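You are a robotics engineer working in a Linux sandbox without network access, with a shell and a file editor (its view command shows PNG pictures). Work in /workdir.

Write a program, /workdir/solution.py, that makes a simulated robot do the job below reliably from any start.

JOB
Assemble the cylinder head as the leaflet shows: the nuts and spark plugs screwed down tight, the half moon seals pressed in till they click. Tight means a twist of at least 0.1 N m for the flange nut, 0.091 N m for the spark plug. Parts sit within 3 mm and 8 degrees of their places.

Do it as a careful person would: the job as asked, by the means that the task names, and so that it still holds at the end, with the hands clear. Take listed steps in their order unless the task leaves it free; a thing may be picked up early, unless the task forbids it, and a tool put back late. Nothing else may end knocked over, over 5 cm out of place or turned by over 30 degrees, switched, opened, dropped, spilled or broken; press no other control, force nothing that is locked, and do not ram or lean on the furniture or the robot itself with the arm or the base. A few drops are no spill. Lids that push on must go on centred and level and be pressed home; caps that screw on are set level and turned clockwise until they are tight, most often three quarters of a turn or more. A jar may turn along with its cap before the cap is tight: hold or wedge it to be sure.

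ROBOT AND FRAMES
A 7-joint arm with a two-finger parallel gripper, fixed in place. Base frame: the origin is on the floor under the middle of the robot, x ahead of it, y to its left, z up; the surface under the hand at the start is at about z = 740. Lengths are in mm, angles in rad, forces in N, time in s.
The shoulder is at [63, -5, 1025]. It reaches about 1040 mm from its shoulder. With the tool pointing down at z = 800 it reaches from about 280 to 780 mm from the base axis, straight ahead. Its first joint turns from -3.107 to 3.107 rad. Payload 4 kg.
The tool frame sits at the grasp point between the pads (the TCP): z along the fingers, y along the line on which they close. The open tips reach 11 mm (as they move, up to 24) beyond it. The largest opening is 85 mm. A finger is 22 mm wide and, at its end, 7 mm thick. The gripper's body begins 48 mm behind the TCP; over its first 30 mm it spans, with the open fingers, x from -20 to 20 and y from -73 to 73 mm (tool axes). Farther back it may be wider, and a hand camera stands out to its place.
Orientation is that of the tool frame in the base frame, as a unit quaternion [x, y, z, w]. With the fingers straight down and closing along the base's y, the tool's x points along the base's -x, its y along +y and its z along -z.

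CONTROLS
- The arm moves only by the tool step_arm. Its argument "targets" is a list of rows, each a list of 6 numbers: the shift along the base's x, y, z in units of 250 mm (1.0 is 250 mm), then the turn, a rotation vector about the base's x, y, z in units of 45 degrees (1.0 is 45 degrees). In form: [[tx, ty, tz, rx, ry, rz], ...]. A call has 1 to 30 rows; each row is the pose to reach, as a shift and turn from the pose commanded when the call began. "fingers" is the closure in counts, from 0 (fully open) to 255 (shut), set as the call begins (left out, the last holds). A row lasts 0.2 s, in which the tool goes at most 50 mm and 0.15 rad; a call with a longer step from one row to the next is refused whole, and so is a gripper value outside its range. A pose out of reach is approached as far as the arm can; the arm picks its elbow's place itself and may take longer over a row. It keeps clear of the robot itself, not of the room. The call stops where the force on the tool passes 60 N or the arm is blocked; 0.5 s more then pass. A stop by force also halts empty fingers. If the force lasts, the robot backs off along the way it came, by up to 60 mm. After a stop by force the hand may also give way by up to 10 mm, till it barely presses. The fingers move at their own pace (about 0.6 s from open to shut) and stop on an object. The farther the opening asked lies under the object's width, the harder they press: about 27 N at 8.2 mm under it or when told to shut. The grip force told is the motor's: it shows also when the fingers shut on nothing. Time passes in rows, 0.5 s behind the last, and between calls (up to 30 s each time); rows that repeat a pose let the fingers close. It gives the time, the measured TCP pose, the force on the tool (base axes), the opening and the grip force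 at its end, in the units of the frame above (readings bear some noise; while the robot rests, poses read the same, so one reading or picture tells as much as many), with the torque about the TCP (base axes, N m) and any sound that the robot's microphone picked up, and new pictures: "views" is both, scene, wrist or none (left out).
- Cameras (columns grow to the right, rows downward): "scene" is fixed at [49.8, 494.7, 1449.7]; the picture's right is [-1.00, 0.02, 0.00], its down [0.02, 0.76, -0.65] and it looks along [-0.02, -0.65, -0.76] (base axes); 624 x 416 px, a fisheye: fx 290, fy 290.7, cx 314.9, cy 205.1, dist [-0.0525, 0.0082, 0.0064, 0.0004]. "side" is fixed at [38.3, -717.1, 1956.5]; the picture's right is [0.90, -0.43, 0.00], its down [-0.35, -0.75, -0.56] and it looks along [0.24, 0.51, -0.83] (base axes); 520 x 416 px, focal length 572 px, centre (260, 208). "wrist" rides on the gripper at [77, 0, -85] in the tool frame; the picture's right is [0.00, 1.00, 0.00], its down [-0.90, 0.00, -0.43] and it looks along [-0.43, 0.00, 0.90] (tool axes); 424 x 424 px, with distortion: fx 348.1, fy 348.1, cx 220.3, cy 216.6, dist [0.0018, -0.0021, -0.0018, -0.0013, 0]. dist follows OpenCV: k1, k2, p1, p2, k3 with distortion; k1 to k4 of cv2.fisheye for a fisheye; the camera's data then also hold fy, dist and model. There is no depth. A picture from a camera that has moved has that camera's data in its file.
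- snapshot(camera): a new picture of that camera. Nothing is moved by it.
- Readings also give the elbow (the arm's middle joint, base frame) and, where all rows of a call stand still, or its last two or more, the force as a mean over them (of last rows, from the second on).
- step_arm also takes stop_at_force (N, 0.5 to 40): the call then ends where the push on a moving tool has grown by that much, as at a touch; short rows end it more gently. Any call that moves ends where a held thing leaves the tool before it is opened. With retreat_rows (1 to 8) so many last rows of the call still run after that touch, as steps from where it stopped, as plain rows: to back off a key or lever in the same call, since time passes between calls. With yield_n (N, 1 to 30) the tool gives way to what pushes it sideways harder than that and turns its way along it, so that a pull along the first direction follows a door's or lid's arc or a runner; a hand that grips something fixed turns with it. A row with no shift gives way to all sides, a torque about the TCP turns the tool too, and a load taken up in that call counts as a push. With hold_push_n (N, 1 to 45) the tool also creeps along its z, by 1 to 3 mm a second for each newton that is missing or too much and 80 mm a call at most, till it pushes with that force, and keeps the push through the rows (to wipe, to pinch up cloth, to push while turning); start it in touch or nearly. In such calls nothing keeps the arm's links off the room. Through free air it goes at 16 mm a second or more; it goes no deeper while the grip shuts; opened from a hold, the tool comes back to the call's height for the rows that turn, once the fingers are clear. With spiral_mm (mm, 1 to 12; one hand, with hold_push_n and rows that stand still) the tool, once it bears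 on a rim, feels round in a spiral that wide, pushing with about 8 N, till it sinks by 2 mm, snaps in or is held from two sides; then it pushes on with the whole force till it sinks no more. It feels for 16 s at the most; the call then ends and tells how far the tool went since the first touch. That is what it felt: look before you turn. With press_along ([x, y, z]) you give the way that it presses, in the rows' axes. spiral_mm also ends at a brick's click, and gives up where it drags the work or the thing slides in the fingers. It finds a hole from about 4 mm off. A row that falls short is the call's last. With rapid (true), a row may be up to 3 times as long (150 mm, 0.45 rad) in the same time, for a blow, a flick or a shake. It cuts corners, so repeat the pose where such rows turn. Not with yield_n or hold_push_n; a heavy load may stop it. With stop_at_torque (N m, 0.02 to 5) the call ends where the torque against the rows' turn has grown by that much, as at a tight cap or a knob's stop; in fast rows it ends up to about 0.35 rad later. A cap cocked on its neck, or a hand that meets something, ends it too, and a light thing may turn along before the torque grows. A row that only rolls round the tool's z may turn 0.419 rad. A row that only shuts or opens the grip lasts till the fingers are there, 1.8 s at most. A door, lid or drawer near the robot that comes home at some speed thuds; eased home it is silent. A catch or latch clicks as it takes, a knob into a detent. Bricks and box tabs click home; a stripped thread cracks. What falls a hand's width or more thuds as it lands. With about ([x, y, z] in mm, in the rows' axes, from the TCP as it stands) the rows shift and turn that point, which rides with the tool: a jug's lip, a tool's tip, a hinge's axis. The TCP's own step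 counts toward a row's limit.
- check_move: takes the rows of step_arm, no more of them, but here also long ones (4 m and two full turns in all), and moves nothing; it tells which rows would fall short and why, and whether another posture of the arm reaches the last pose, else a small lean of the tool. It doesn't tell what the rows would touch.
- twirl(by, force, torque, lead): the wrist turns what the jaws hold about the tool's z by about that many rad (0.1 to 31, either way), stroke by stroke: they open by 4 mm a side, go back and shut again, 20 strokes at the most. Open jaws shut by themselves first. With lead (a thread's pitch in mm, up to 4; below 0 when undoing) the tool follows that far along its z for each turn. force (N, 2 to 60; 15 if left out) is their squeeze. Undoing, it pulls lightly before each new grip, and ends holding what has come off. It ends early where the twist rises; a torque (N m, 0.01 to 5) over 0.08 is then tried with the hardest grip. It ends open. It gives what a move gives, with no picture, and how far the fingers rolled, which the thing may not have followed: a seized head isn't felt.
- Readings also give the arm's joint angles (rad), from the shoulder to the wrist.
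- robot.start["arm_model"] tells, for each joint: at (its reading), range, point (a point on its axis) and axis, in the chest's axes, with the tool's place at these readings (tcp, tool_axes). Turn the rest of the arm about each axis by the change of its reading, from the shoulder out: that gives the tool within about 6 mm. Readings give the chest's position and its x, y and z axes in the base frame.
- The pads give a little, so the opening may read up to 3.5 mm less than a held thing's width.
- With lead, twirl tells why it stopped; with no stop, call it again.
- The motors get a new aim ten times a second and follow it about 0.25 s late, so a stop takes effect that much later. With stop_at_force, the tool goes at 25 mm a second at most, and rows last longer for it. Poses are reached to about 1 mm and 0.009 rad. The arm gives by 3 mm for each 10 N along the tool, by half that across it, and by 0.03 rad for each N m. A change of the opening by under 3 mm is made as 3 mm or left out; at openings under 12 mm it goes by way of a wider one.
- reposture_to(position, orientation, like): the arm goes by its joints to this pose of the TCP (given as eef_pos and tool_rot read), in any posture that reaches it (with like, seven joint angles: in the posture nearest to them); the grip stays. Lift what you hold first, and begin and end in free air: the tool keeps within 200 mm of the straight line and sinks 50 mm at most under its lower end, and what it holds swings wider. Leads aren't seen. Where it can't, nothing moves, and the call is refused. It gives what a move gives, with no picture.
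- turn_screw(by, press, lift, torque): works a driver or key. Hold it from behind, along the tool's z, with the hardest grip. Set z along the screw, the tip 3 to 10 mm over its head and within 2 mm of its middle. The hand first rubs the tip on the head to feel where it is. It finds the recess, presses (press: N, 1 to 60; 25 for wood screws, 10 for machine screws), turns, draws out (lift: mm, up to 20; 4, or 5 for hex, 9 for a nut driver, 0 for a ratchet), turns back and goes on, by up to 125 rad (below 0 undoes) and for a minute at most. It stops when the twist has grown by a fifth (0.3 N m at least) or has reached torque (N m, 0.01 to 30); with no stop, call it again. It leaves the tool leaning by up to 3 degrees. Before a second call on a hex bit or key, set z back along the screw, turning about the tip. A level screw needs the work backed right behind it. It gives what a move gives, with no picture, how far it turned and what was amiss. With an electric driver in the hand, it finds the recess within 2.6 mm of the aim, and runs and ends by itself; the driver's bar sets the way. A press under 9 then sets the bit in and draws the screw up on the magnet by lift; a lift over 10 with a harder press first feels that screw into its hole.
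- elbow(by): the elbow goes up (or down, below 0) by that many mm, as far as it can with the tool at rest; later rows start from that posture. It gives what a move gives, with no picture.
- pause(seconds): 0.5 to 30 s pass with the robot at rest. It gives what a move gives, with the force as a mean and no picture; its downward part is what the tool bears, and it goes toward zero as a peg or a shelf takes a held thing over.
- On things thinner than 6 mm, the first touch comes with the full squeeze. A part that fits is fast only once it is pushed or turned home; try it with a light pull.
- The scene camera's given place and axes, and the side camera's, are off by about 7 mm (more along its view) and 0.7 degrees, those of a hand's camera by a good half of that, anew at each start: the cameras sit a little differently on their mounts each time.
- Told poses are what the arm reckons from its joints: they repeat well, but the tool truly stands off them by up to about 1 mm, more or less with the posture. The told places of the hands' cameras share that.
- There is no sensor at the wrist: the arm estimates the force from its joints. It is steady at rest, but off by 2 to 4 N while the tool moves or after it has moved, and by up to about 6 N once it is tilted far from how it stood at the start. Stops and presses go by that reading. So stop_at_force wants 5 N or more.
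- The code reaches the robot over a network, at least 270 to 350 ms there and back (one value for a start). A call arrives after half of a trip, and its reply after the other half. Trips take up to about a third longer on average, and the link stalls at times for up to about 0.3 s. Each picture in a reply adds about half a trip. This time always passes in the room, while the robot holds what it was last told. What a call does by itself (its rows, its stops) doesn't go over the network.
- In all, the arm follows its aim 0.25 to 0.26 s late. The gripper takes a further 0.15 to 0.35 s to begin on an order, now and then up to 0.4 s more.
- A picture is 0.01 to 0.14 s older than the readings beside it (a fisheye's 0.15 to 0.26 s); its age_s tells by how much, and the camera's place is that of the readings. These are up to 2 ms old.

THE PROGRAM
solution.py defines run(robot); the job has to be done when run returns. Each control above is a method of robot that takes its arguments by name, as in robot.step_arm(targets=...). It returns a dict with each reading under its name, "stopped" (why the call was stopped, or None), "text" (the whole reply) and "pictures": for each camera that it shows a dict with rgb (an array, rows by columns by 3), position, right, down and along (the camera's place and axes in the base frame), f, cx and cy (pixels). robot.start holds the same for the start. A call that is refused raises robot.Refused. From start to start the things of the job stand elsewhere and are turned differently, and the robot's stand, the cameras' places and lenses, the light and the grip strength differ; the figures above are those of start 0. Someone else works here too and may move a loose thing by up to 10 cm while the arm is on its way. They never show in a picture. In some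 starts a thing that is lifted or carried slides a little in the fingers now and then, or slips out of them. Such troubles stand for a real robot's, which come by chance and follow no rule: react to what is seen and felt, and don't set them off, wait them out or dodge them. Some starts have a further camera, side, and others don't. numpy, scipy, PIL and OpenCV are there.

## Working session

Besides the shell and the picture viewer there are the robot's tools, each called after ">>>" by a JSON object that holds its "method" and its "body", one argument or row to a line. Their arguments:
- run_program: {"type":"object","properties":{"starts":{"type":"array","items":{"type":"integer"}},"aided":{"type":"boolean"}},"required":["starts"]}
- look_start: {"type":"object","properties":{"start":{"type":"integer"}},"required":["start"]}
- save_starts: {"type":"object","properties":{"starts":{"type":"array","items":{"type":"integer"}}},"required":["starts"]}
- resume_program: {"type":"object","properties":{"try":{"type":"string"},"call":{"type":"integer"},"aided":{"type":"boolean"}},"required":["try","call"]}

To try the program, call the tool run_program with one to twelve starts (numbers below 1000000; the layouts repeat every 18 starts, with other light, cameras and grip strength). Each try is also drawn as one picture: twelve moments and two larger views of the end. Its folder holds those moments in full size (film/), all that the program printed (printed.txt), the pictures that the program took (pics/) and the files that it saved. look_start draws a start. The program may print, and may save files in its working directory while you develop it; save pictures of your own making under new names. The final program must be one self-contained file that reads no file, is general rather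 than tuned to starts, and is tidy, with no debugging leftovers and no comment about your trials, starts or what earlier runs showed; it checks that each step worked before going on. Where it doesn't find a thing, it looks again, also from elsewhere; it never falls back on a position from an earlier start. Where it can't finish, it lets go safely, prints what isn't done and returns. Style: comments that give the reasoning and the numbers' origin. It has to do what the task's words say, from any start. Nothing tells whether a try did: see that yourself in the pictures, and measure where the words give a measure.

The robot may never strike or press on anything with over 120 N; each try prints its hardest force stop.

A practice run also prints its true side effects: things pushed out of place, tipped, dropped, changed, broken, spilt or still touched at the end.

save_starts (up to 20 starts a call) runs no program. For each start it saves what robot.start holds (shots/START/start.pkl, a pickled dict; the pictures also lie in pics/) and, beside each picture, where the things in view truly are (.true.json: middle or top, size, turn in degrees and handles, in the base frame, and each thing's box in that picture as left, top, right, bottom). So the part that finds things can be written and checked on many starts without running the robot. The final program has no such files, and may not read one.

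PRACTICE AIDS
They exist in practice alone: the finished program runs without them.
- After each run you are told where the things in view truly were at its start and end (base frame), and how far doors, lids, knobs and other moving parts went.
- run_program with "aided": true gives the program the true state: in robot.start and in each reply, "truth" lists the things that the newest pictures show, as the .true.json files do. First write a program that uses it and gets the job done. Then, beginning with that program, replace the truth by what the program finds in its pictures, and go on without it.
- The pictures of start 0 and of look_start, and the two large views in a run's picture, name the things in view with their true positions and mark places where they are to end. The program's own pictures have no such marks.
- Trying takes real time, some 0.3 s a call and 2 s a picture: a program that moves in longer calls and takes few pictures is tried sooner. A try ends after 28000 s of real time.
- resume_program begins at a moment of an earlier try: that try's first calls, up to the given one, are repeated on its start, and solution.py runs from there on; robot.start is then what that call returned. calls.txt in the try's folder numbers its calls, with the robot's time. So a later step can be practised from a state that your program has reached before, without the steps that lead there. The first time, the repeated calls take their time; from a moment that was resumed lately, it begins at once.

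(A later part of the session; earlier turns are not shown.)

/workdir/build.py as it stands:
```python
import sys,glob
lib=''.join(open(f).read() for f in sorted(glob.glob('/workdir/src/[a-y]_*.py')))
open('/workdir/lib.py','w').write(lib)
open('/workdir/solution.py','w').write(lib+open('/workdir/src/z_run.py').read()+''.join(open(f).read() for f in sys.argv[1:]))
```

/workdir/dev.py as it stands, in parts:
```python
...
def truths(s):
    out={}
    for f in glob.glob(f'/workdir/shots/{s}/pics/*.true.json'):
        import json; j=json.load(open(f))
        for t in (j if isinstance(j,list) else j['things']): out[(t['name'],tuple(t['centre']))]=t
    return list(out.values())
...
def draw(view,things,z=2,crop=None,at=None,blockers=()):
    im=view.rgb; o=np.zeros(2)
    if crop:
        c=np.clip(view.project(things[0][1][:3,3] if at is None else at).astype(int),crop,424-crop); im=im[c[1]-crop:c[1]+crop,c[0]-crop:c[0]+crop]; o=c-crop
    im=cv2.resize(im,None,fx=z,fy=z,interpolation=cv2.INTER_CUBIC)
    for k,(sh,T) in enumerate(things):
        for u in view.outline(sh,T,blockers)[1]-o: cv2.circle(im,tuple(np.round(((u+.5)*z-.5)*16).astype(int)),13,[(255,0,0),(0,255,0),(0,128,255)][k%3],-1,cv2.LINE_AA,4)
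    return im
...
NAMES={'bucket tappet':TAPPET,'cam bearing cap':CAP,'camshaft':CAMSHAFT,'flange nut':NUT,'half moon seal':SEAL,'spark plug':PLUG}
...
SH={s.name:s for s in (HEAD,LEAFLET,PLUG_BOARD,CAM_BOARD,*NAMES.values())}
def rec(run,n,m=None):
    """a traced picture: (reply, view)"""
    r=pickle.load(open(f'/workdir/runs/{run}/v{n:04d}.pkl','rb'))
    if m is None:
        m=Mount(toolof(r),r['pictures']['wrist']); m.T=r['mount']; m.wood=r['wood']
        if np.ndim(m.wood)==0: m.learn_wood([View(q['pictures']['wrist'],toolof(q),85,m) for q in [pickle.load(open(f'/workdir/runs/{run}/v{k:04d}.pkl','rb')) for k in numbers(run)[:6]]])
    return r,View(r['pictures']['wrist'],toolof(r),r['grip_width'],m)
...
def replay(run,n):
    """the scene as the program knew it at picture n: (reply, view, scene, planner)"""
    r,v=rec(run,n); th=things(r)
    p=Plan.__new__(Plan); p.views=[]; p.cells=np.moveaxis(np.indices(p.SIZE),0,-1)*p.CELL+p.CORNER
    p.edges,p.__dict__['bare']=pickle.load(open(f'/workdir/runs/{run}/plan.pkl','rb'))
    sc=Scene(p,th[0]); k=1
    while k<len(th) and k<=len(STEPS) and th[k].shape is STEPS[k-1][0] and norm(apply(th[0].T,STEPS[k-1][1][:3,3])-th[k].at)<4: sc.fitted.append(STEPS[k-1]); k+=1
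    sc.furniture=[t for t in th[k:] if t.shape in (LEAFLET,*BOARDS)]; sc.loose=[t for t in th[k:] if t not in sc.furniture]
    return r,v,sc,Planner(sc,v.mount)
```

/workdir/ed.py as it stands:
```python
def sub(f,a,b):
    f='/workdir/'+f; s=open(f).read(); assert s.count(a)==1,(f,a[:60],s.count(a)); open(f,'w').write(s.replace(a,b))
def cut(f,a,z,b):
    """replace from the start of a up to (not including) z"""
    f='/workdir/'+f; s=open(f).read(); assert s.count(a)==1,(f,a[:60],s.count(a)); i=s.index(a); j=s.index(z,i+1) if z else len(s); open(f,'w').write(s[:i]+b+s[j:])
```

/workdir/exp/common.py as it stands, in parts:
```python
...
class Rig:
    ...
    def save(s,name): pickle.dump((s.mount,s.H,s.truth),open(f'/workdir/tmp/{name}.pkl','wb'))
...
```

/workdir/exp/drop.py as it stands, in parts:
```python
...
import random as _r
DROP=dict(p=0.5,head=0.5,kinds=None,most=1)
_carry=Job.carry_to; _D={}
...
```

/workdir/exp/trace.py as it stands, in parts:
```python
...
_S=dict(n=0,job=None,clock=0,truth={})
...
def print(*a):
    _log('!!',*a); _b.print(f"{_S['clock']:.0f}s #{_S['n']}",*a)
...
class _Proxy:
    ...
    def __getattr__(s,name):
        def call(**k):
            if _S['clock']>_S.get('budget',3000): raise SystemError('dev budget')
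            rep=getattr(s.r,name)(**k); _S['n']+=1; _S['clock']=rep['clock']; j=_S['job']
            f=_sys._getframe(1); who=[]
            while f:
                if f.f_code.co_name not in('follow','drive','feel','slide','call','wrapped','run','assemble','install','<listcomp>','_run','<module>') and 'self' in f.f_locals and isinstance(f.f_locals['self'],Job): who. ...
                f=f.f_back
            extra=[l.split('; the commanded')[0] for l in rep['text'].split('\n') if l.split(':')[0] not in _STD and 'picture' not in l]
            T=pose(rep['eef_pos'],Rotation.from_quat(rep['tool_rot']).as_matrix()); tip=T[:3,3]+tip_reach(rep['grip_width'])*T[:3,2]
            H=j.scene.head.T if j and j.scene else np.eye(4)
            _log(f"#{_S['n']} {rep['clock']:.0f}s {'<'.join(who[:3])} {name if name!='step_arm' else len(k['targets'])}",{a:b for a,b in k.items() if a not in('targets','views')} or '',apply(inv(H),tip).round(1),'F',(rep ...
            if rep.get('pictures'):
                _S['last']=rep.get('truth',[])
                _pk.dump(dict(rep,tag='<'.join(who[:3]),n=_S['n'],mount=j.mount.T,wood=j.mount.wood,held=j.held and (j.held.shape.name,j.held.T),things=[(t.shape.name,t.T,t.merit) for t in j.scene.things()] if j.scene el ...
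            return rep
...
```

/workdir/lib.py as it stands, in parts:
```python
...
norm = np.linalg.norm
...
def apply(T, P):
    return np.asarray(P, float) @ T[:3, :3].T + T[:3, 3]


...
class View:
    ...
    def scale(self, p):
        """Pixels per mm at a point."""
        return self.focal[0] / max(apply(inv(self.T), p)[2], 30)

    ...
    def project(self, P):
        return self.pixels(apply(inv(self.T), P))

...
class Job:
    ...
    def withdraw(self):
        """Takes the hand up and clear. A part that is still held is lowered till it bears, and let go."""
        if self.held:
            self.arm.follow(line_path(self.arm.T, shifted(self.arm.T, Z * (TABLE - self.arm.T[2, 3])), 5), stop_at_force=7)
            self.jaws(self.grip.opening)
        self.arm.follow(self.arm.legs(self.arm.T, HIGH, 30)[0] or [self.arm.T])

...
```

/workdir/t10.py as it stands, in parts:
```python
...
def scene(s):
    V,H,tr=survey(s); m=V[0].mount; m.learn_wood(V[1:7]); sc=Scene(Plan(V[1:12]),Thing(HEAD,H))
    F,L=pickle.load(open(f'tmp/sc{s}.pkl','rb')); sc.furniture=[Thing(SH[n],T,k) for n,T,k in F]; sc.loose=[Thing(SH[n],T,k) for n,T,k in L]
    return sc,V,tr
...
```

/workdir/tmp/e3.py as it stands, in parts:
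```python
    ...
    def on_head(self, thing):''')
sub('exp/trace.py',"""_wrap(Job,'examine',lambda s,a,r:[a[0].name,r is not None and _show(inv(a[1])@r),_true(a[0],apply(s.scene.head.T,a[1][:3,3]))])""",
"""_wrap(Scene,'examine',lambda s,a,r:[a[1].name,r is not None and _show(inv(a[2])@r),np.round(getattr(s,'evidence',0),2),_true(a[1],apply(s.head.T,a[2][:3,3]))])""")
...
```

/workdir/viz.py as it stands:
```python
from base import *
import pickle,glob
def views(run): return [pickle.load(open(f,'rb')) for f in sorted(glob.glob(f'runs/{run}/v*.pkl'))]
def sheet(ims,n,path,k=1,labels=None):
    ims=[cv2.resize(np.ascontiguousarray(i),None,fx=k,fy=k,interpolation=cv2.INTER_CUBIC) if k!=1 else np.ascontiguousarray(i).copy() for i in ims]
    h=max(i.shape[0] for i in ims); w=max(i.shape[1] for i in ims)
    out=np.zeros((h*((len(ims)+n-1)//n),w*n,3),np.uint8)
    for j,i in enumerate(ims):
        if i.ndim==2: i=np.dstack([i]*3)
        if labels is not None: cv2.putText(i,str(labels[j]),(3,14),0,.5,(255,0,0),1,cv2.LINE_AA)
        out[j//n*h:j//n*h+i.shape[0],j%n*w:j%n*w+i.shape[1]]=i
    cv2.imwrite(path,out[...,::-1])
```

View /workdir/tmp/a.png

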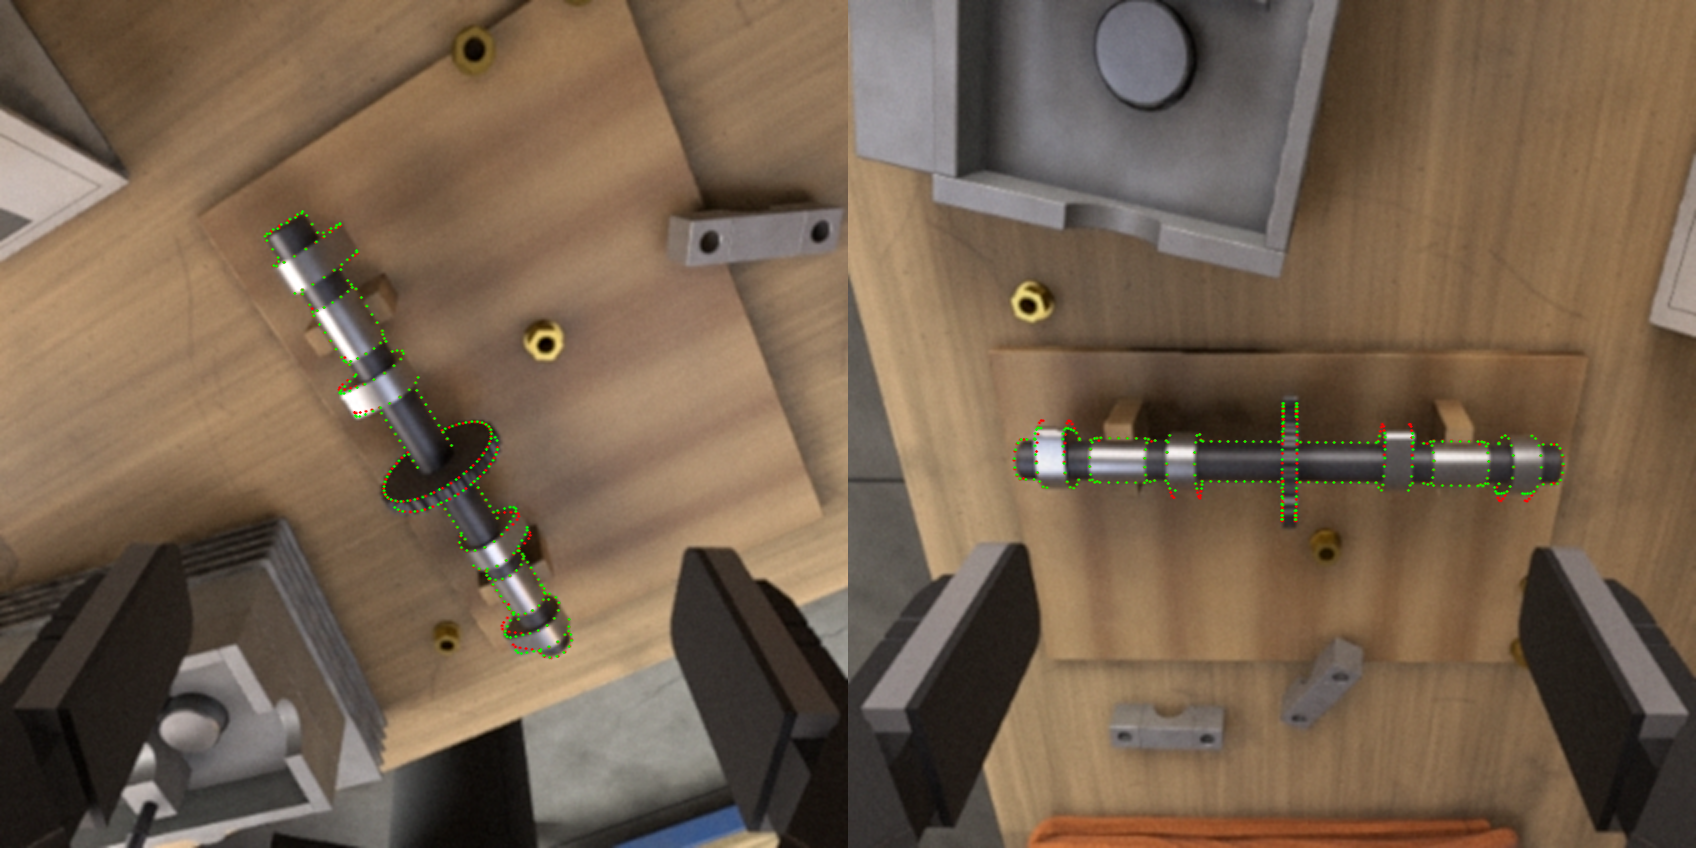

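```bash
cd /workdir && cat > tmp/e5.py <<'EOF'
from ed import *
sub('exp/trace.py',"held=j.held and","fitted=[(s.name,T) for s,T in j.scene.fitted] if j.scene else [],losses=j.scene.losses if j.scene else [],held=j.held and")
sub('dev.py',"    while k<len(th)","    if 'fitted' in r: sc.fitted=[(SH[n],T) for n,T in r['fitted']]; k+=len(sc.fitted); sc.losses=r['losses']\n    while 'fitted' not in r and k<len(th)")
sub('exp/drop.py',"head=0.5","head=0.25")
s=open('exp/drop.py').read()+'''
_S['budget']=9000
_install=Job.install
def _install_on(self,shape,seat):
    try: _install(self,shape,seat)
    except Stuck as e:
        print('STUCK',e)
        if self.held: self.withdraw(); self.held=None
Job.install=_install_on
'''
open('exp/drop.py','w').write(s)
EOF
./py tmp/e5.py; python build.py exp/trace.py exp/drop.py; python -c "import solution"
```

```text
(no output)
```

>>> {"method": "run_program", "body": {
  "starts": [2,10,17,5],
  "aided": true
}}

```text
start 2: the program ran to its end; ended at 2583 s after 441 calls; force stops 0; side effects: spark plug broken; picture: runs/018_start2/film.png
truly, at the start (base frame, mm): cylinder head middle [470.0, 350.0, 803.0], turned -83.0 degrees; bucket tappet middle [227.0, 559.0, 761.0], turned 41.0 degrees; bucket tappet middle [276.0, 523.0, 761.0], turned -45.0 degrees; bucket tappet middle [272.0, 619.0, 761.0], turned -45.0 degrees; bucket tappet middle [322.0, 569.0, 761.0], turned -45.0 degrees; camshaft middle [661.0, 187.0, 781.0], turned 45.0 degrees; cam bearing cap middle [738.0, -53.0, 749.0], turned 104.0 degrees; cam bearing cap middle [728.0, 46.0, 758.0], turned -73.0 degrees; flange nut middle [682.0, 119.0, 754.0], turned 134.0 degrees; flange nut middle [597.0, 13.0, 745.0], turned -170.0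 degrees; flange nut middle [754.0, 204.0, 754.0], turned -124.0 degrees; flange nut middle [797.0, 3.0, 745.0], turned 76.0 degrees; spark plug middle [173.0, 520.0, 782.0], turned -45.0 degrees; spark plug middle [223.0, 470.0, 782.0], turned -45.0 degrees; half moon seal middle [169.0, 650.0, 749.0], turned 151.0 degrees; half moon seal middle [356.0, 741.0, 749.0], turned 175.0 degrees
truly, at the end (base frame, mm): cylinder head middle [470.0, 350.0, 803.0], turned -83.0 degrees; bucket tappet middle [499.0, 306.0, 813.0], turned 83.0 degrees; bucket tappet middle [488.0, 399.0, 813.0], turned -53.0 degrees; bucket tappet middle [482.0, 455.0, 813.0], turned -25.0 degrees; bucket tappet middle [506.0, 250.0, 813.0], turned -10.0 degrees; camshaft middle [606.0, 246.0, 769.0], turned 60.0 degrees; cam bearing cap middle [503.0, 278.0, 847.0], turned -83.0 degrees; cam bearing cap middle [485.0, 427.0, 847.0], turned 97.0 degrees; flange nut middle [527.0, 281.0, 862.0], turned 115.0 degrees; flange nut middle [478.0, 275.0, 862.0], turned 174.0 degrees; flange nut middle [460.0, 424.0, 862.0], turned -67.0 degrees; flange nut middle [510.0, 430.0, 862.0], turned 175.0 degrees; spark plug middle [-4951.0, -6102.0, -60000.0], turned -3.0 degrees; spark plug middle [401.0, 402.0, 827.0], turned -78.0 degrees; half moon seal middle [476.0, 502.0, 830.0], turned 97.0 degrees; half moon seal middle [511.0, 202.0, 830.0], turned 97.0 degrees
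148s #37 Trying again: DROPPED tappet  from [345. 486. 901.].
216s #61 Trying again: DROPPED tappet  from [314. 503. 902.].
344s #103 Trying again: DROPPED camshaft  from [576. 270. 919.].
549s #137 STUCK no camshaft is to be found
600s #151 Trying again: DROPPED bearing cap over head from [495. 411. 904.].
1566s #279 Trying again: DROPPED flange nut  from [624. 180. 894.].
1979s #362 Trying again: DROPPED spark plug  from [348. 422. 924.].
2167s #388 Trying again: DROPPED spark plug  from [173. 520. 923.].
2551s #440 STUCK no spark plug is to be found
2551s #440 The cylinder head is assembled.
2583s #441 end

start 10: the program ran to its end; ended at 2938 s after 520 calls; force stops 0; side effects: none; picture: runs/018_start10/film.png
truly, at the start (base frame, mm): cylinder head middle [464.0, 230.0, 803.0], turned -49.0 degrees; bucket tappet middle [256.0, 477.0, 761.0], turned -51.0 degrees; bucket tappet middle [300.0, 422.0, 761.0], turned -51.0 degrees; bucket tappet middle [307.0, 518.0, 761.0], turned -51.0 degrees; bucket tappet middle [351.0, 463.0, 761.0], turned -51.0 degrees; camshaft middle [696.0, 81.0, 781.0], turned 45.0 degrees; cam bearing cap middle [544.0, 25.0, 749.0], turned 115.0 degrees; cam bearing cap middle [885.0, 130.0, 749.0], turned 45.0 degrees; flange nut middle [750.0, 6.0, 754.0], turned 105.0 degrees; flange nut middle [680.0, -24.0, 754.0], turned 84.0 degrees; flange nut middle [652.0, -138.0, 745.0], turned -30.0 degrees; flange nut middle [729.0, -149.0, 745.0], turned 23.0 degrees; spark plug middle [198.0, 430.0, 782.0], turned -51.0 degrees; spark plug middle [242.0, 375.0, 782.0], turned -51.0 degrees; half moon seal middle [390.0, 547.0, 758.0], turned -107.0 degrees; half moon seal middle [362.0, 599.0,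 758.0], turned -10.0 degrees
truly, at the end (base frame, mm): cylinder head middle [464.0, 230.0, 803.0], turned -49.0 degrees; bucket tappet middle [415.0, 323.0, 813.0], turned 7.0 degrees; bucket tappet middle [452.0, 281.0, 813.0], turned -164.0 degrees; bucket tappet middle [514.0, 210.0, 813.0], turned 165.0 degrees; bucket tappet middle [551.0, 168.0, 813.0], turned 174.0 degrees; camshaft middle [482.0, 246.0, 838.0], turned 131.0 degrees; cam bearing cap middle [433.0, 302.0, 847.0], turned 131.0 degrees; cam bearing cap middle [532.0, 189.0, 847.0], turned -49.0 degrees; flange nut middle [513.0, 173.0, 862.0], turned 90.0 degrees; flange nut middle [452.0, 319.0, 862.0], turned 89.0 degrees; flange nut middle [414.0, 286.0, 862.0], turned -31.0 degrees; flange nut middle [437.0, 337.0, 820.0], turned 34.0 degrees; spark plug middle [457.0, 144.0, 827.0], turned -105.0 degrees; spark plug middle [378.0, 234.0, 827.0], turned -74.0 degrees; half moon seal middle [383.0, 359.0, 830.0], turned -49.0 degrees; half moon seal middle [582.0, 132.0, 830.0], turned 131.0 degrees
107s #22 Trying again: the jaws did not shut on the tappet as they should.
178s #44 Trying again: DROPPED tappet  from [394. 422. 901.].
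264s #68 Trying again: DROPPED tappet  from [432. 336. 901.].
410s #109 Trying again: DROPPED camshaft  from [593. 160. 918.].
714s #201 Trying again: DROPPED flange nut  from [571.  69. 895.].
1005s #239 Trying again: DROPPED flange nut over head from [451. 319. 896.].
1062s #249 Trying again: a flange nut lies where the hand can't get at it.
1083s #252 Trying again: a flange nut lies where the hand can't get at it.
1103s #255 Trying again: a flange nut lies where the hand can't get at it.
1365s #280 Trying again: DROPPED flange nut  from [750.   7. 895.].
1601s #302 Trying again: a flange nut lies where the hand can't get at it.
1780s #334 Trying again: a flange nut lies where the hand can't get at it.
1823s #339 Trying again: a flange nut lies where the hand can't get at it.
1856s #342 Trying again: a flange nut lies where the hand can't get at it.
1898s #347 Trying again: a flange nut lies where the hand can't get at it.
1956s #354 Trying again: a flange nut lies where the hand can't get at it.
2003s #359 Trying again: a flange nut lies where the hand can't get at it.
2047s #364 Trying again: a flange nut lies where the hand can't get at it.
2103s #371 Trying again: a flange nut lies where the hand can't get at it.
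2147s #376 Trying again: a flange nut lies where the hand can't get at it.
2206s #383 Trying again: a flange nut lies where the hand can't get at it.
2248s #388 Trying again: a flange nut lies where the hand can't get at it.
2279s #389 STUCK the flange nut could not be fitted
2324s #402 Trying again: DROPPED half moon seal  from [379. 449. 899.].
2487s #453 Trying again: DROPPED half moon seal  from [350. 415. 898.].
2754s #501 Trying again: DROPPED spark plug  from [239. 385. 924.].
2936s #519 The cylinder head is assembled.
2938s #520 end

start 17: the program ran to its end; ended at 2469 s after 486 calls; force stops 0; side effects: none; picture: runs/018_start17/film.png
truly, at the start (base frame, mm): cylinder head middle [375.0, -184.0, 803.0], turned -82.0 degrees; bucket tappet middle [355.0, 138.0, 761.0], turned 163.0 degrees; bucket tappet middle [369.0, 74.0, 761.0], turned -85.0 degrees; bucket tappet middle [427.0, 150.0, 761.0], turned -85.0 degrees; bucket tappet middle [426.0, 75.0, 761.0], turned 132.0 degrees; camshaft middle [400.0, -435.0, 781.0], turned 0.0 degrees; cam bearing cap middle [233.0, -311.0, 749.0], turned -1.0 degrees; cam bearing cap middle [450.0, -636.0, 749.0], turned 135.0 degrees; flange nut middle [420.0, -500.0, 754.0], turned -90.0 degrees; flange nut middle [519.0, -573.0, 754.0], turned -64.0 degrees; flange nut middle [276.0, -533.0, 754.0], turned -159.0 degrees; flange nut middle [368.0, -557.0, 754.0], turned 37.0 degrees; spark plug middle [288.0, 137.0, 782.0], turned -85.0 degrees; spark plug middle [295.0, 67.0, 782.0], turned -85.0 degrees; half moon seal middle [411.0, 219.0, 748.0], turned 153.0 degrees; half moon seal middle [532.0, 231.0, 749.0], turned 173.0 degrees
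truly, at the end (base frame, mm): cylinder head middle [375.0, -184.0, 803.0], turned -82.0 degrees; bucket tappet middle [414.0, -283.0, 813.0], turned 50.0 degrees; bucket tappet middle [384.0, -78.0, 813.0], turned 176.0 degrees; bucket tappet middle [406.0, -227.0, 813.0], turned 163.0 degrees; bucket tappet middle [393.0, -134.0, 813.0], turned -37.0 degrees; camshaft middle [399.0, -180.0, 838.0], turned -82.0 degrees; cam bearing cap middle [388.0, -106.0, 847.0], turned 98.0 degrees; cam bearing cap middle [410.0, -255.0, 847.0], turned 98.0 degrees; flange nut middle [384.0, -258.0, 862.0], turned -61.0 degrees; flange nut middle [434.0, -251.0, 862.0], turned -3.0 degrees; flange nut middle [413.0, -103.0, 862.0], turned -122.0 degrees; flange nut middle [363.0, -110.0, 862.0], turned 117.0 degrees; spark plug middle [305.0, -133.0, 827.0], turned -132.0 degrees; spark plug middle [304.0, -83.0, 820.0], turned -104.0 degrees; half moon seal middle [615.0, -49.0, 750.0], turned -112.0 degrees; half moon seal middle [378.0, -31.0, 830.0], turned 98.0 degrees
102s #23 Trying again: DROPPED tappet  from [368.  74. 902.].
170s #47 Trying again: DROPPED tappet  from [419.  86. 901.].
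356s #107 Trying again: DROPPED camshaft  from [ 400. -335.  917.].
454s #135 Trying again: DROPPED bearing cap  from [ 292. -232.  903.].
648s #199 Trying again: DROPPED flange nut  from [ 364. -288.  896.].
1757s #346 Trying again: DROPPED half moon seal  from [606.  77. 898.].
1997s #404 STUCK no half moon seal is to be found
2035s #416 Trying again: DROPPED spark plug over head from [ 305. -133.  924.].
2461s #485 STUCK no spark plug is to be found
2461s #485 The cylinder head is assembled.
2468s #486 end

start 5: the program ran to its end; ended at 4862 s after 1261 calls; force stops 0; side effects: spark plug is still touched; picture: runs/018_start5/film.png
truly, at the start (base frame, mm): cylinder head middle [358.0, -60.0, 803.0], turned -97.0 degrees; bucket tappet middle [365.0, 245.0, 761.0], turned -90.0 degrees; bucket tappet middle [370.0, 191.0, 761.0], turned 26.0 degrees; bucket tappet middle [430.0, 245.0, 761.0], turned -90.0 degrees; bucket tappet middle [430.0, 175.0, 761.0], turned -90.0 degrees; camshaft middle [400.0, -335.0, 781.0], turned 0.0 degrees; cam bearing cap middle [290.0, -569.0, 749.0], turned 7.0 degrees; cam bearing cap middle [494.0, -424.0, 758.0], turned -30.0 degrees; flange nut middle [435.0, -431.0, 754.0], turned 78.0 degrees; flange nut middle [512.0, -175.0, 745.0], turned -156.0 degrees; flange nut middle [553.0, -512.0, 745.0], turned -66.0 degrees; flange nut middle [407.0, -550.0, 745.0], turned -136.0 degrees; spark plug middle [290.0, 245.0, 782.0], turned -90.0 degrees; spark plug middle [290.0, 175.0, 782.0], turned -90.0 degrees; half moon seal middle [216.0, 234.0, 749.0], turned 180.0 degrees; half moon seal middle [570.0, 148.0, 749.0], turned -15.0 degrees
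truly, at the end (base frame, mm): cylinder head middle [358.0, -60.0, 803.0], turned -97.0 degrees; bucket tappet middle [376.0, -109.0, 813.0], turned -148.0 degrees; bucket tappet middle [388.0, -16.0, 813.0], turned -100.0 degrees; bucket tappet middle [397.0, -167.0, 827.0], turned 71.0 degrees; bucket tappet middle [395.0, 39.0, 813.0], turned -40.0 degrees; camshaft middle [375.0, -125.0, 853.0], turned 83.0 degrees; cam bearing cap middle [373.0, -138.0, 859.0], turned -97.0 degrees; cam bearing cap middle [392.0, 12.0, 847.0], turned 83.0 degrees; flange nut middle [339.0, -110.0, 820.0], turned 62.0 degrees; flange nut middle [410.0, -19.0, 820.0], turned -145.0 degrees; flange nut middle [416.0, 8.0, 862.0], turned -21.0 degrees; flange nut middle [367.0, 15.0, 862.0], turned -106.0 degrees; spark plug middle [168.0, -6.0, 734.0], turned 42.0 degrees; spark plug middle [304.0, 7.0, 827.0], turned -113.0 degrees; half moon seal middle [486.0, -236.0, 749.0], turned -119.0 degrees; half moon seal middle [401.0, 87.0, 830.0], turned 83.0 degrees
78s #546 Trying again: a flange nut lies where the hand can't get at it.
2544s #583 Trying again: a flange nut lies where the hand can't get at it.
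2561s #586 Trying again: a flange nut lies where the hand can't get at it.
2576s #587 STUCK the flange nut could not be fitted
2730s #624 Trying again: a flange nut lies where the hand can't get at it.
2743s #627 Trying again: a flange nut lies where the hand can't get at it.
2763s #630 Trying again: a flange nut lies where the hand can't get at it.
2777s #633 Trying again: a flange nut lies where the hand can't get at it.
2821s #639 Trying again: a flange nut lies where the hand can't get at it.
2836s #642 Trying again: a flange nut lies where the hand can't get at it.
2882s #648 Trying again: a flange nut lies where the hand can't get at it.
2895s #651 Trying again: a flange nut lies where the hand can't get at it.
2940s #657 Trying again: a flange nut lies where the hand can't get at it.
2952s #660 Trying again: a flange nut lies where the hand can't get at it.
2997s #666 Trying again: a flange nut lies where the hand can't get at it.
3009s #669 Trying again: a flange nut lies where the hand can't get at it.
3028s #670 STUCK the flange nut could not be fitted
3100s #694 Trying again: DROPPED half moon seal  from [ 454. -128.  898.].
3346s #771 Trying again: the half moon seal won't go into its place.
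3419s #800 Trying again: the half moon seal won't go into its place.
3517s #839 Trying again: the half moon seal won't go into its place.
3590s #868 Trying again: the half moon seal won't go into its place.
3690s #907 Trying again: the half moon seal won't go into its place.
3763s #936 Trying again: the half moon seal won't go into its place.
3835s #965 Trying again: the half moon seal won't go into its place.
3933s #1004 Trying again: the half moon seal won't go into its place.
4007s #1033 Trying again: the half moon seal won't go into its place.
4082s #1062 Trying again: the half moon seal won't go into its place.
4181s #1101 Trying again: the half moon seal won't go into its place.
4257s #1130 Trying again: the half moon seal won't go into its place.
4269s #1135 STUCK the half moon seal could not be fitted
4307s #1147 Trying again: DROPPED spark plug  from [300. 101. 925.].
4527s #1182 Trying again: the spark plug slipped out of the jaws.
4612s #1205 Trying again: the spark plug slipped out of the jaws.
4852s #1260 STUCK no spark plug is to be found
4852s #1260 The cylinder head is assembled.
4862s #1261 end
```

```bash
cd /workdir; grep "^!!" runs/018_start5/log.txt | uniq -c | head -30; grep -n "examine" runs/018_start5/log.txt | sed 's/  */ /g' | cut -c1-150 | head -24
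```

```text
      1 !! Trying again: DROPPED tappet  from [381.  59. 901.].
      1 !! Trying again: DROPPED tappet  from [404.  79. 902.].
      1 !! Trying again: DROPPED tappet over head from [ 369. -166.  901.].
      4 !! Trying again: a tappet lies where the hand can't get at it.
      1 !! STUCK no tappet is to be found
      1 !! Trying again: DROPPED camshaft over head from [383. -82. 917.].
      1 !! Trying again: a camshaft lies where the hand can't get at it.
      1 !! STUCK no camshaft is to be found
      1 !! Trying again: DROPPED bearing cap  from [ 479. -365.  903.].
      1 !! Trying again: DROPPED bearing cap  from [ 288. -569.  904.].
      1 !! Trying again: the bearing cap slipped out of the jaws.
     10 !! The bearing cap is not home yet.
      1 !! STUCK the bearing cap could not be fitted
      1 !! Trying again: DROPPED flange nut over head from [422.  -4. 895.].
      2 !! Trying again: a flange nut lies where the hand can't get at it.
      1 !! Trying again: DROPPED flange nut over head from [ 348. -134.  890.].
      2 !! Trying again: the fingers met something on the way to the flange nut.
      1 !! Trying again: the flange nut has left its place.
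      8 !! Trying again: a flange nut lies where the hand can't get at it.
      1 !! STUCK the flange nut could not be fitted
     12 !! Trying again: a flange nut lies where the hand can't get at it.
      1 !! STUCK the flange nut could not be fitted
      1 !! Trying again: DROPPED half moon seal  from [ 454. -128.  898.].
     12 !! Trying again: the half moon seal won't go into its place.
      1 !! STUCK the half moon seal could not be fitted
      1 !! Trying again: DROPPED spark plug  from [300. 101. 925.].
      2 !! Trying again: the spark plug slipped out of the jaws.
      1 !! STUCK no spark plug is to be found
      1 !! The cylinder head is assembled.
      1 !! end
63: examine (0.1s cpu): tappet [-0.3 0.4 0. 1.2 1.3 -0.1] 0 TRUE d=[ 0.2 0.2 -0.1] yaw -40.0 tilt 0
126: examine (0.1s cpu): tappet [-0.1 0.4 0. 0.5 0.2 0.1] 0 TRUE d=[ 0.3 0.7 -0. ] yaw -100.0 tilt 180
173: examine (0.0s cpu): tappet [ 0.4 0.5 0. 1.6 0.4 -0. ] 0 TRUE d=[ 0.2 -0.2 -0.2] yaw -150.0 tilt 0
557: examine (0.1s cpu): bearing cap [-0.5 0.3 0.3 0.5 -1. 0. ] 0 TRUE d=[ 0.6 1.1 -0. ] yaw 83.0 tilt 0
641: examine (0.1s cpu): bearing cap [-0.1 0.7 13.3 0.4 0.7 -0.4] 0 TRUE d=[ 0.9 -0.4 14.4] yaw -97.0 tilt 1
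661: examine (0.1s cpu): bearing cap [-1. -0.5 10.5 -0.4 0.4 -0.6] 0 TRUE d=[ 0.7 0.1 13.9] yaw -98.0 tilt 1
682: examine (0.1s cpu): bearing cap [ 0.6 0.2 11. 0.5 1.8 -0.9] 0 TRUE d=[ 0.8 -0.5 14.2] yaw -98.0 tilt 1
702: examine (0.1s cpu): bearing cap [-0.1 0.6 13.3 0.8 0.8 -1.2] 0 TRUE d=[ 0.8 -0.3 14.2] yaw -98.0 tilt 1
722: examine (0.1s cpu): bearing cap [-0.8 -0.2 9.4 0.4 0. -0.9] 0 TRUE d=[ 1. -0.1 14. ] yaw -98.0 tilt 1
742: examine (0.1s cpu): bearing cap [ 0. 0.3 13.3 0.7 1.8 -1.2] 0 TRUE d=[ 0.9 -0.7 14.1] yaw -98.0 tilt 1
762: examine (0.1s cpu): bearing cap [-0.1 0.4 13.1 0.5 0.9 -1.3] 0 TRUE d=[ 0.8 -0.6 14.1] yaw -98.0 tilt 1
782: examine (0.1s cpu): bearing cap [-1. -0.4 10.3 -0.6 -0.4 -0.8] 0 TRUE d=[ 0.6 -0.1 13.8] yaw -98.0 tilt 1
802: examine (0.1s cpu): bearing cap [ 0. 0.2 13. 0.3 2.2 -0.7] 0 TRUE d=[ 0.6 -0.7 13.1] yaw -98.0 tilt 2
822: examine (0.1s cpu): bearing cap [-0.1 0.4 12.9 0.4 0.1 -1.3] 0 TRUE d=[ 0.8 -0.6 13.3] yaw -98.0 tilt 1
856: examine (0.4s cpu): flange nut [ 0.3 -0. 0.5 -0.6 0.1 20.8] 0 TRUE d=[0.6 0.5 0.4] yaw -107.0 tilt 0
930: examine (0.5s cpu): flange nut [ -0. 0. 1.3 -0.6 -0.5 -14.2] 0 TRUE d=[-0. -0. 0.6] yaw -21.0 tilt 0
1027: examine (0.4s cpu): flange nut False 0 TRUE d=[ -8.5 24.1 -41.5] yaw 62.0 tilt 0
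1468: examine (0.1s cpu): half moon seal [ 0.2 -0. 0.5 -0.2 -1.1 -0.1] 0 
2217: examine (0.5s cpu): spark plug [ 0.2 -0. 0.1 0.1 0. 12.9] 0 TRUE d=[-0.2 -0.6 0.2] yaw -113.0 tilt 0
```

```bash
cd /workdir && sed -n 64,126p runs/018_start5/log.txt | sed 's/  */ /g' | grep -v "fit fit_head" | cut -c1-170; grep -h "now tappet" runs/018_*/log.txt | grep -v "tilt 0" | sed 's/  */ /g' | cut -c1-150
```

```text
#29 122s go<look<find 8 {'fingers': 0} [-252.1 -33.2 101. ] F [-0.5 -0.6 -0.1] w 84.8 PIC
#30 125s go<look<find 13 {'fingers': 0} [-273.8 -55.4 96.7] F [-0.5 -1.4 -0.2] w 84.8 PIC
 scan (0.0s cpu):
 review (2.4s cpu): was tappet [370. 190.6 761.4 -0. -0.3 -0. ] m0.75 TRUE d=[-0. 0.4 -0.4] yaw 26.0 tilt 0 
 now tappet [369.9 190.2 761. 0. 0. 0.5] m0.69 TRUE d=[ 0.1 0.8 -0. ] yaw 26.0 tilt 0
 direct (0.0s cpu): (array([ 0. , -0. , 26.9, 180. , 0. , 30. ]), 38)
#31 131s go<reach_for<pick 13 {'fingers': 141} [-249.4 -44. 69.9] F [-1.1 -0.7 0.6] w 38.1 PIC
 fit reach_for tappet n1 d=[-0.4 0.2 -0.1 -0.3 -0.4 8.2] m0.73 seen87
#32 134s reach_for<pick<fetch 9 {'stop_at_force': 8} [-251.1 -43.6 25.1] F [-0.2 -2.2 0.7] w 38.1 
#33 136s jaws<pick<fetch 1 {'fingers': 207} [-251.1 -43.7 24.3] F [-0.5 -1.9 0.2] w 28.0 PIC mean force: [-1.76, 0.71, 0.32]
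 in_hand (0.0s cpu): [-0. -0.1 -0.5 -0.1 0.2 -0. ] m0.73 TRUE d=[ 0.4 0.3 -0. ] yaw 26.0 tilt 0
#34 137s pick<fetch<_install_on 3 [-250.8 -43.8 54.2] F [-2. -0.5 -0.5] w 28.0 
#35 140s _carry_drop<set_in<_install_on 7 [-198.9 -32.3 164.9] F [-0.7 -0.7 -0.1] w 28.0 
#36 141s _carry_drop<set_in<_install_on 3 {'fingers': 112} [-122.2 -16.3 166.7] F [-0. -0.4 -0.1] w 47.6 heard: thud
!! Trying again: DROPPED tappet from [381. 59. 901.].
#37 143s recover<_install_on 3 [-122.7 -16.5 197.6] F [-2.1 -0.9 0.5] w 47.6 
#38 146s go<look<search_near 8 {'fingers': 0} [-146.3 53.2 225. ] F [-0.3 -1.6 0.7] w 85.1 PIC
#39 149s go<look<search_near 13 {'fingers': 0} [-11.1 24.1 207. ] F [-0.5 -0.7 0.1] w 85.1 PIC
 scan (3.2s cpu): tappet [382.7 109.5 754.2 91.9 -0.1 177.5] m0.79 TRUE d=[ 0.3 0.5 -0.2] yaw -5.0 tilt 90
 seek (3.2s cpu): True
#40 156s go<look<find 13 {'fingers': 0} [-170.3 9.7 138.8] F [ 0.5 -2.3 1.3] w 85.1 PIC
#41 161s go<look<find 18 {'fingers': 0} [-196.9 -19.1 90.1] F [-1.1 -1.1 1.6] w 85.1 PIC
 scan (0.0s cpu):
 review (1.9s cpu): was tappet [382.7 109.5 754.2 91.9 -0.1 177.5] m0.79 TRUE d=[ 0.3 0.5 -0.2] yaw -5.0 tilt 90 
 now tappet [382.5 109.3 754. 90.1 0.7 175.4] m0.54 TRUE d=[ 0.5 0.7 -0. ] yaw -5.0 tilt 90
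 direct (0.0s cpu): None
 restaging (0.2s cpu): (array([ 0. , 0. , 21.3, -121.9, 0. , -90. ]), np.float64(38.0), np.float64(1.527137733853999), array([ 3.01, -1.01, 24.49]))
#42 165s go<reach_for<pick 4 {'fingers': 141} [-195.3 -22. 50.9] F [-0.8 -1. 0.3] w 38.4 PIC
 fit reach_for tappet n1 d=[-0.1 0.1 -1.2 -0. 0.1 0.1] m0.57 seen87
#43 168s reach_for<pick<fetch 9 {'stop_at_force': 8} [-170.1 -21.6 12. ] F [-3. -2. 0.1] w 38.4 
#44 169s jaws<pick<fetch 1 {'fingers': 207} [-169.8 -21.6 11.3] F [-3. -2. 0.] w 27.7 PIC mean force: [-1.44, 3.26, 0.08]
 in_hand (0.0s cpu): [-0.9 -0. 0.1 0.2 -0.8 0.3] m0.54 TRUE d=[0.1 0.6 0. ] yaw -6.0 tilt 90
#45 171s pick<fetch<_install_on 3 [-169.9 -21.9 41.7] F [-1.6 -1.1 -0.3] w 27.7 
 putting_down (0.6s cpu): [472.9 353.8 764.5 180. -58. -51.3]
#46 178s go<put_down<fetch 30 [-411.7 52.8 92.4] F [-1.2 -0.3 0.8] w 27.7 
#47 180s go<put_down<fetch 3 [-411.6 51.6 36.9] F [-0.6 -0.5 0. ] w 27.7 
#48 183s put_down<fetch<_install_on 9 {'stop_at_force': 7} [-411.4 52.7 11.2] F [-1.3 1.2 1.7] w 27.7 stopped in row 9: the force on the tool changed by as much as was as
#49 184s jaws<release<put_down 1 {'fingers': 141} [-412. 52.1 11.7] F [-1.5 0.9 1.6] w 38.4 mean force: [1.16, 1.28, 1.38]
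#50 186s release<put_down<fetch 4 [-439. 24.5 36.2] F [-0.9 -0.5 1.3] w 38.4 
#51 191s go<look<find 20 {'fingers': 0} [-414.1 60.6 92.4] F [-1.7 -0.4 0. ] w 85.1 PIC
#52 195s go<look<find 17 {'fingers': 0} [-420.7 45.3 92.2] F [-1.2 -0.9 0. ] w 85.1 PIC
 scan (0.0s cpu):
 review (2.2s cpu): was tappet [484.5 339.8 753. 0.1 -0. 38.8] m2.00 TRUE d=[-0.5 0.2 -1. ] yaw -151.0 tilt 180 
 now tappet [484.2 338.6 752. -0. 0. 31.4] m0.70 TRUE d=[-0.2 1.4 -0. ] yaw -151.0 tilt 180
 direct (0.0s cpu): (array([ -0. , -0. , 26.9, 180. , 0. , -0. ]), 38)
#53 202s go<reach_for<pick 17 {'fingers': 141} [-412.3 50.3 61.6] F [-1.8 -0.5 -0.7] w 38.4 PIC
 fit reach_for tappet n1 d=[-0.5 0.4 -0.2 -0.4 -0.1 7.3] m0.72 seen88
#54 205s reach_for<pick<fetch 9 {'stop_at_force': 8} [-411.5 50.6 14.8] F [-1.5 -2.8 -0.2] w 38.1 
#55 206s jaws<pick<fetch 1 {'fingers': 207} [-411.9 50.8 14.7] F [-1.2 -2.8 0.8] w 28.0 PIC mean force: [-2.65, 1.41, 0.36]
 in_hand (0.0s cpu): [-0.2 -0.1 -0. -0.2 -0.1 0. ] m0.76 TRUE d=[-0.3 0.4 -0. ] yaw -151.0 tilt 180
#56 208s pick<fetch<_install_on 3 [-411.8 50.6 44.8] F [-1.4 -0.5 -1.9] w 28.0 
#57 213s go<carry_to<_carry_drop 21 [-46.8 0.5 158.5] F [-0.8 -1.8 0. ] w 28.0 PIC
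 in_hand (0.0s cpu): [-0.4 -0.1 0.1 -0.1 -0.3 -0. ] m0.73 TRUE d=[-0.1 0.1 0.1] yaw -101.0 tilt 180
#58 216s set_in<_install_on 6 [-46.9 -0.9 96.1] F [-1. -0.1 1.1] w 28.0 
#59 218s set_in<_install_on 8 {'stop_at_force': 6} [-46.6 0.5 75.3] F [-1.3 -2.3 1.3] w 28.0 stopped in row 8: the force on the tool changed by as much as was asked
#60 220s jaws<release<fasten 1 {'fingers': 141} [-46.6 0.5 76.3] F [-1.6 -1.9 0.9] w 38.4 mean force: [-1.83, 1.62, 0.76]
#61 221s release<fasten<_install_on 3 [-47.3 1. 122.1] F [-0.9 -1.5 0. ] w 38.4 
#62 226s go<look<measure_head 17 {'fingers': 0} [-50.8 30.3 213.1] F [-0.5 -0.8 0.1] w 85.1 PIC
#63 230s go<look<measure_head 17 {'fingers': 0} [-18.2 -11.2 214.6] F [-1.6 -0. 0.4] w 85.1 PIC
 measure_head (0.4s cpu): [381.9 -63.2 740. -0. -0. -97.2] TRUE d=[-0.6 0.2 0.5] yaw -97.0 tilt 0
 examine (0.1s cpu): tappet [-0.1 0.4 0. 0.5 0.2 0.1] 0 TRUE d=[ 0.3 0.7 -0. ] yaw -100.0 tilt 180
 now tappet [382.5 109.3 754. 90.1 0.7 175.4] m0.54 TRUE d=[ 0.5 0.7 -0. ] yaw -5.0 tilt 90
 now tappet [484.2 338.6 752. -0. 0. 31.4] m0.70 TRUE d=[-0.2 1.4 -0. ] yaw -151.0 tilt 180
 now tappet [389.5 229.8 763.1 89.5 0.3 163.4] m0.62 TRUE d=[ 0.5 1.2 -0.1] yaw -17.0 tilt 90
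 now tappet [ 396.9 -167.3 827.4 0. -0. -26.2] m0.69 TRUE d=[ 0.1 0.3 -0.4] yaw 71.0 tilt 180
 now tappet [ 396.7 -167.3 826.9 0. -0. -30. ] m0.68 TRUE d=[0.3 0.3 0.1] yaw 71.0 tilt 180
 now tappet [ 396.9 -167.2 827.4 0.1 -0. -27.5] m0.67 TRUE d=[ 0.1 0.2 -0.4] yaw 71.0 tilt 180
 now tappet [ 396.8 -167.3 827.4 0.1 0. -49.5] m0.69 TRUE d=[ 0.2 0.3 -0.4] yaw 71.0 tilt 180
```

```bash
cd /workdir && cat > crops.py <<'EOF'
# crops.py run shape n1 n2 ... : crops round the true places of that shape that are nearest the picture's middle
from dev import *
import sys
from PIL import Image
run,name=sys.argv[1:3]; sh=[s for k,s in NAMES.items() if name in k][0]; ims=[]
for n in map(int,sys.argv[3:]):
    r,v=rec(run,n); L=[t for t in r['truth'] if NAMES.get(t['name']) is sh]
    t=min(L,key=lambda t:norm(v.project(np.array(t['centre'],float))-212)); p=np.array(t['centre'],float)
    c=int(min(200,max(30,(sh.body.radius+12)*v.scale(p))))
    im=cv2.resize(draw(v,[],1,c,p),(360,360),interpolation=cv2.INTER_CUBIC); cv2.putText(im,f"{n} tilt{t['tilt']}",(3,15),0,.55,(255,255,0),1); ims.append(im)
while len(ims)%4 and len(ims)>4: ims.append(0*ims[0])
Image.fromarray(np.vstack([np.hstack(ims[i:i+4]) for i in range(0,len(ims),4)])).save('tmp/a.png')
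EOF
./py crops.py 018_start5 tappet 29 30 40 41 51 52 62 63
```

```text
(no output)
```

View /workdir/tmp/a.png

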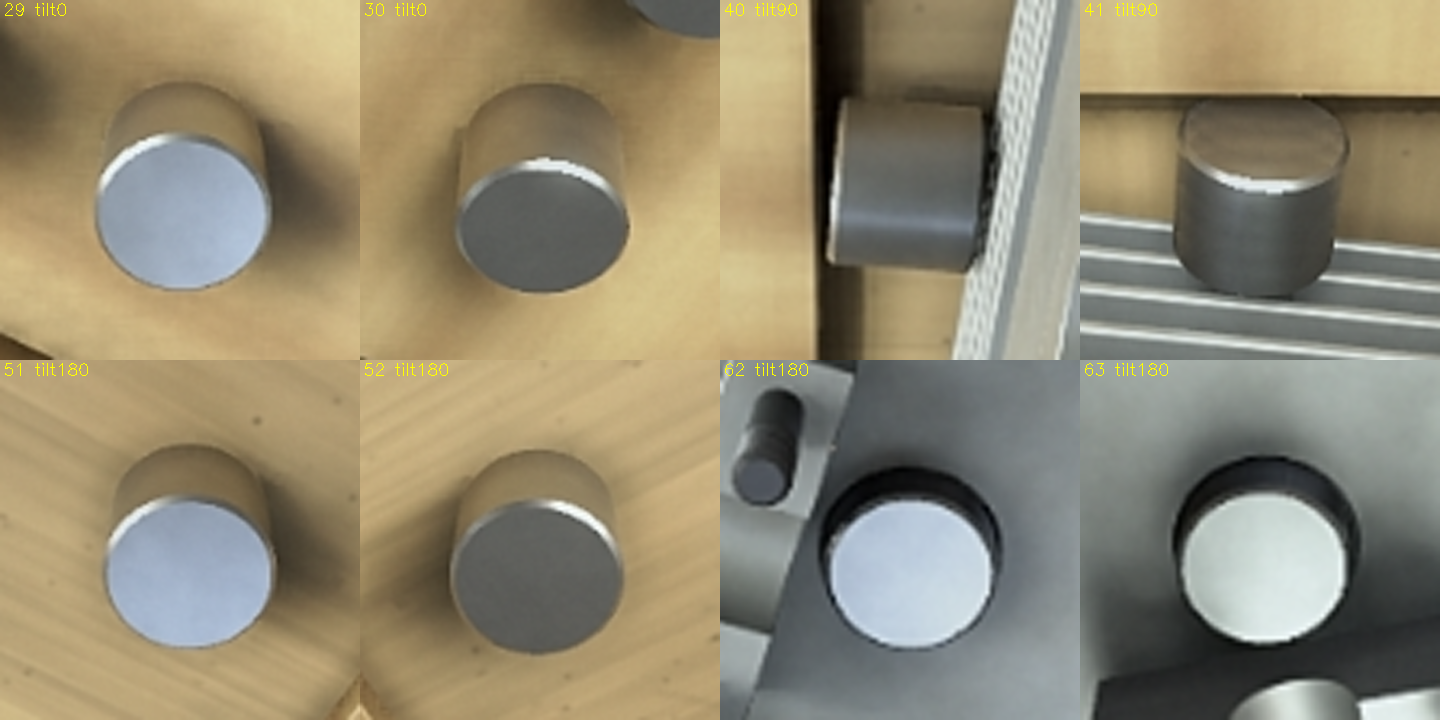

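```bash
cd /workdir && cat > exp/t34.py <<'EOF'
from dev import *
from PIL import Image
import collections
print(collections.Counter((t['name'],t['tilt']) for s in range(18) for t in truths(s) if t['name'] in NAMES))
ims=[]
for n in (33,55,44,57):
    r,v=rec('018_start5',n); p=apply(v.tool,r['held'][1][:3,3]) if r['held'] else apply(v.tool,[0,0,26])
    ims.append(draw(v,[],4,55,p))
Image.fromarray(np.hstack(ims)).save('tmp/a.png')
EOF
./py exp/t34.py; ls tmp/*leaf* 2>/dev/null; ls *.png 2>/dev/null
```

```text
Counter({('bucket tappet', 0): 72, ('flange nut', 0): 69, ('spark plug', 0): 36, ('cam bearing cap', 0): 29, ('half moon seal', 0): 26, ('camshaft', 0): 18, ('cam bearing cap', 90): 3, ('half moon seal', 90): 2, ('cam bearing cap', 12): 2, ('half moon seal', 29): 2, ('flange nut', 96): 1, ('half moon seal', 35): 1, ('half moon seal', 180): 1, ('cam bearing cap', 9): 1, ('half moon seal', 22): 1, ('half moon seal', 19): 1, ('half moon seal', 53): 1, ('cam bearing cap', 11): 1, ('half moon seal', 8): 1, ('flange nut', 45): 1})
```

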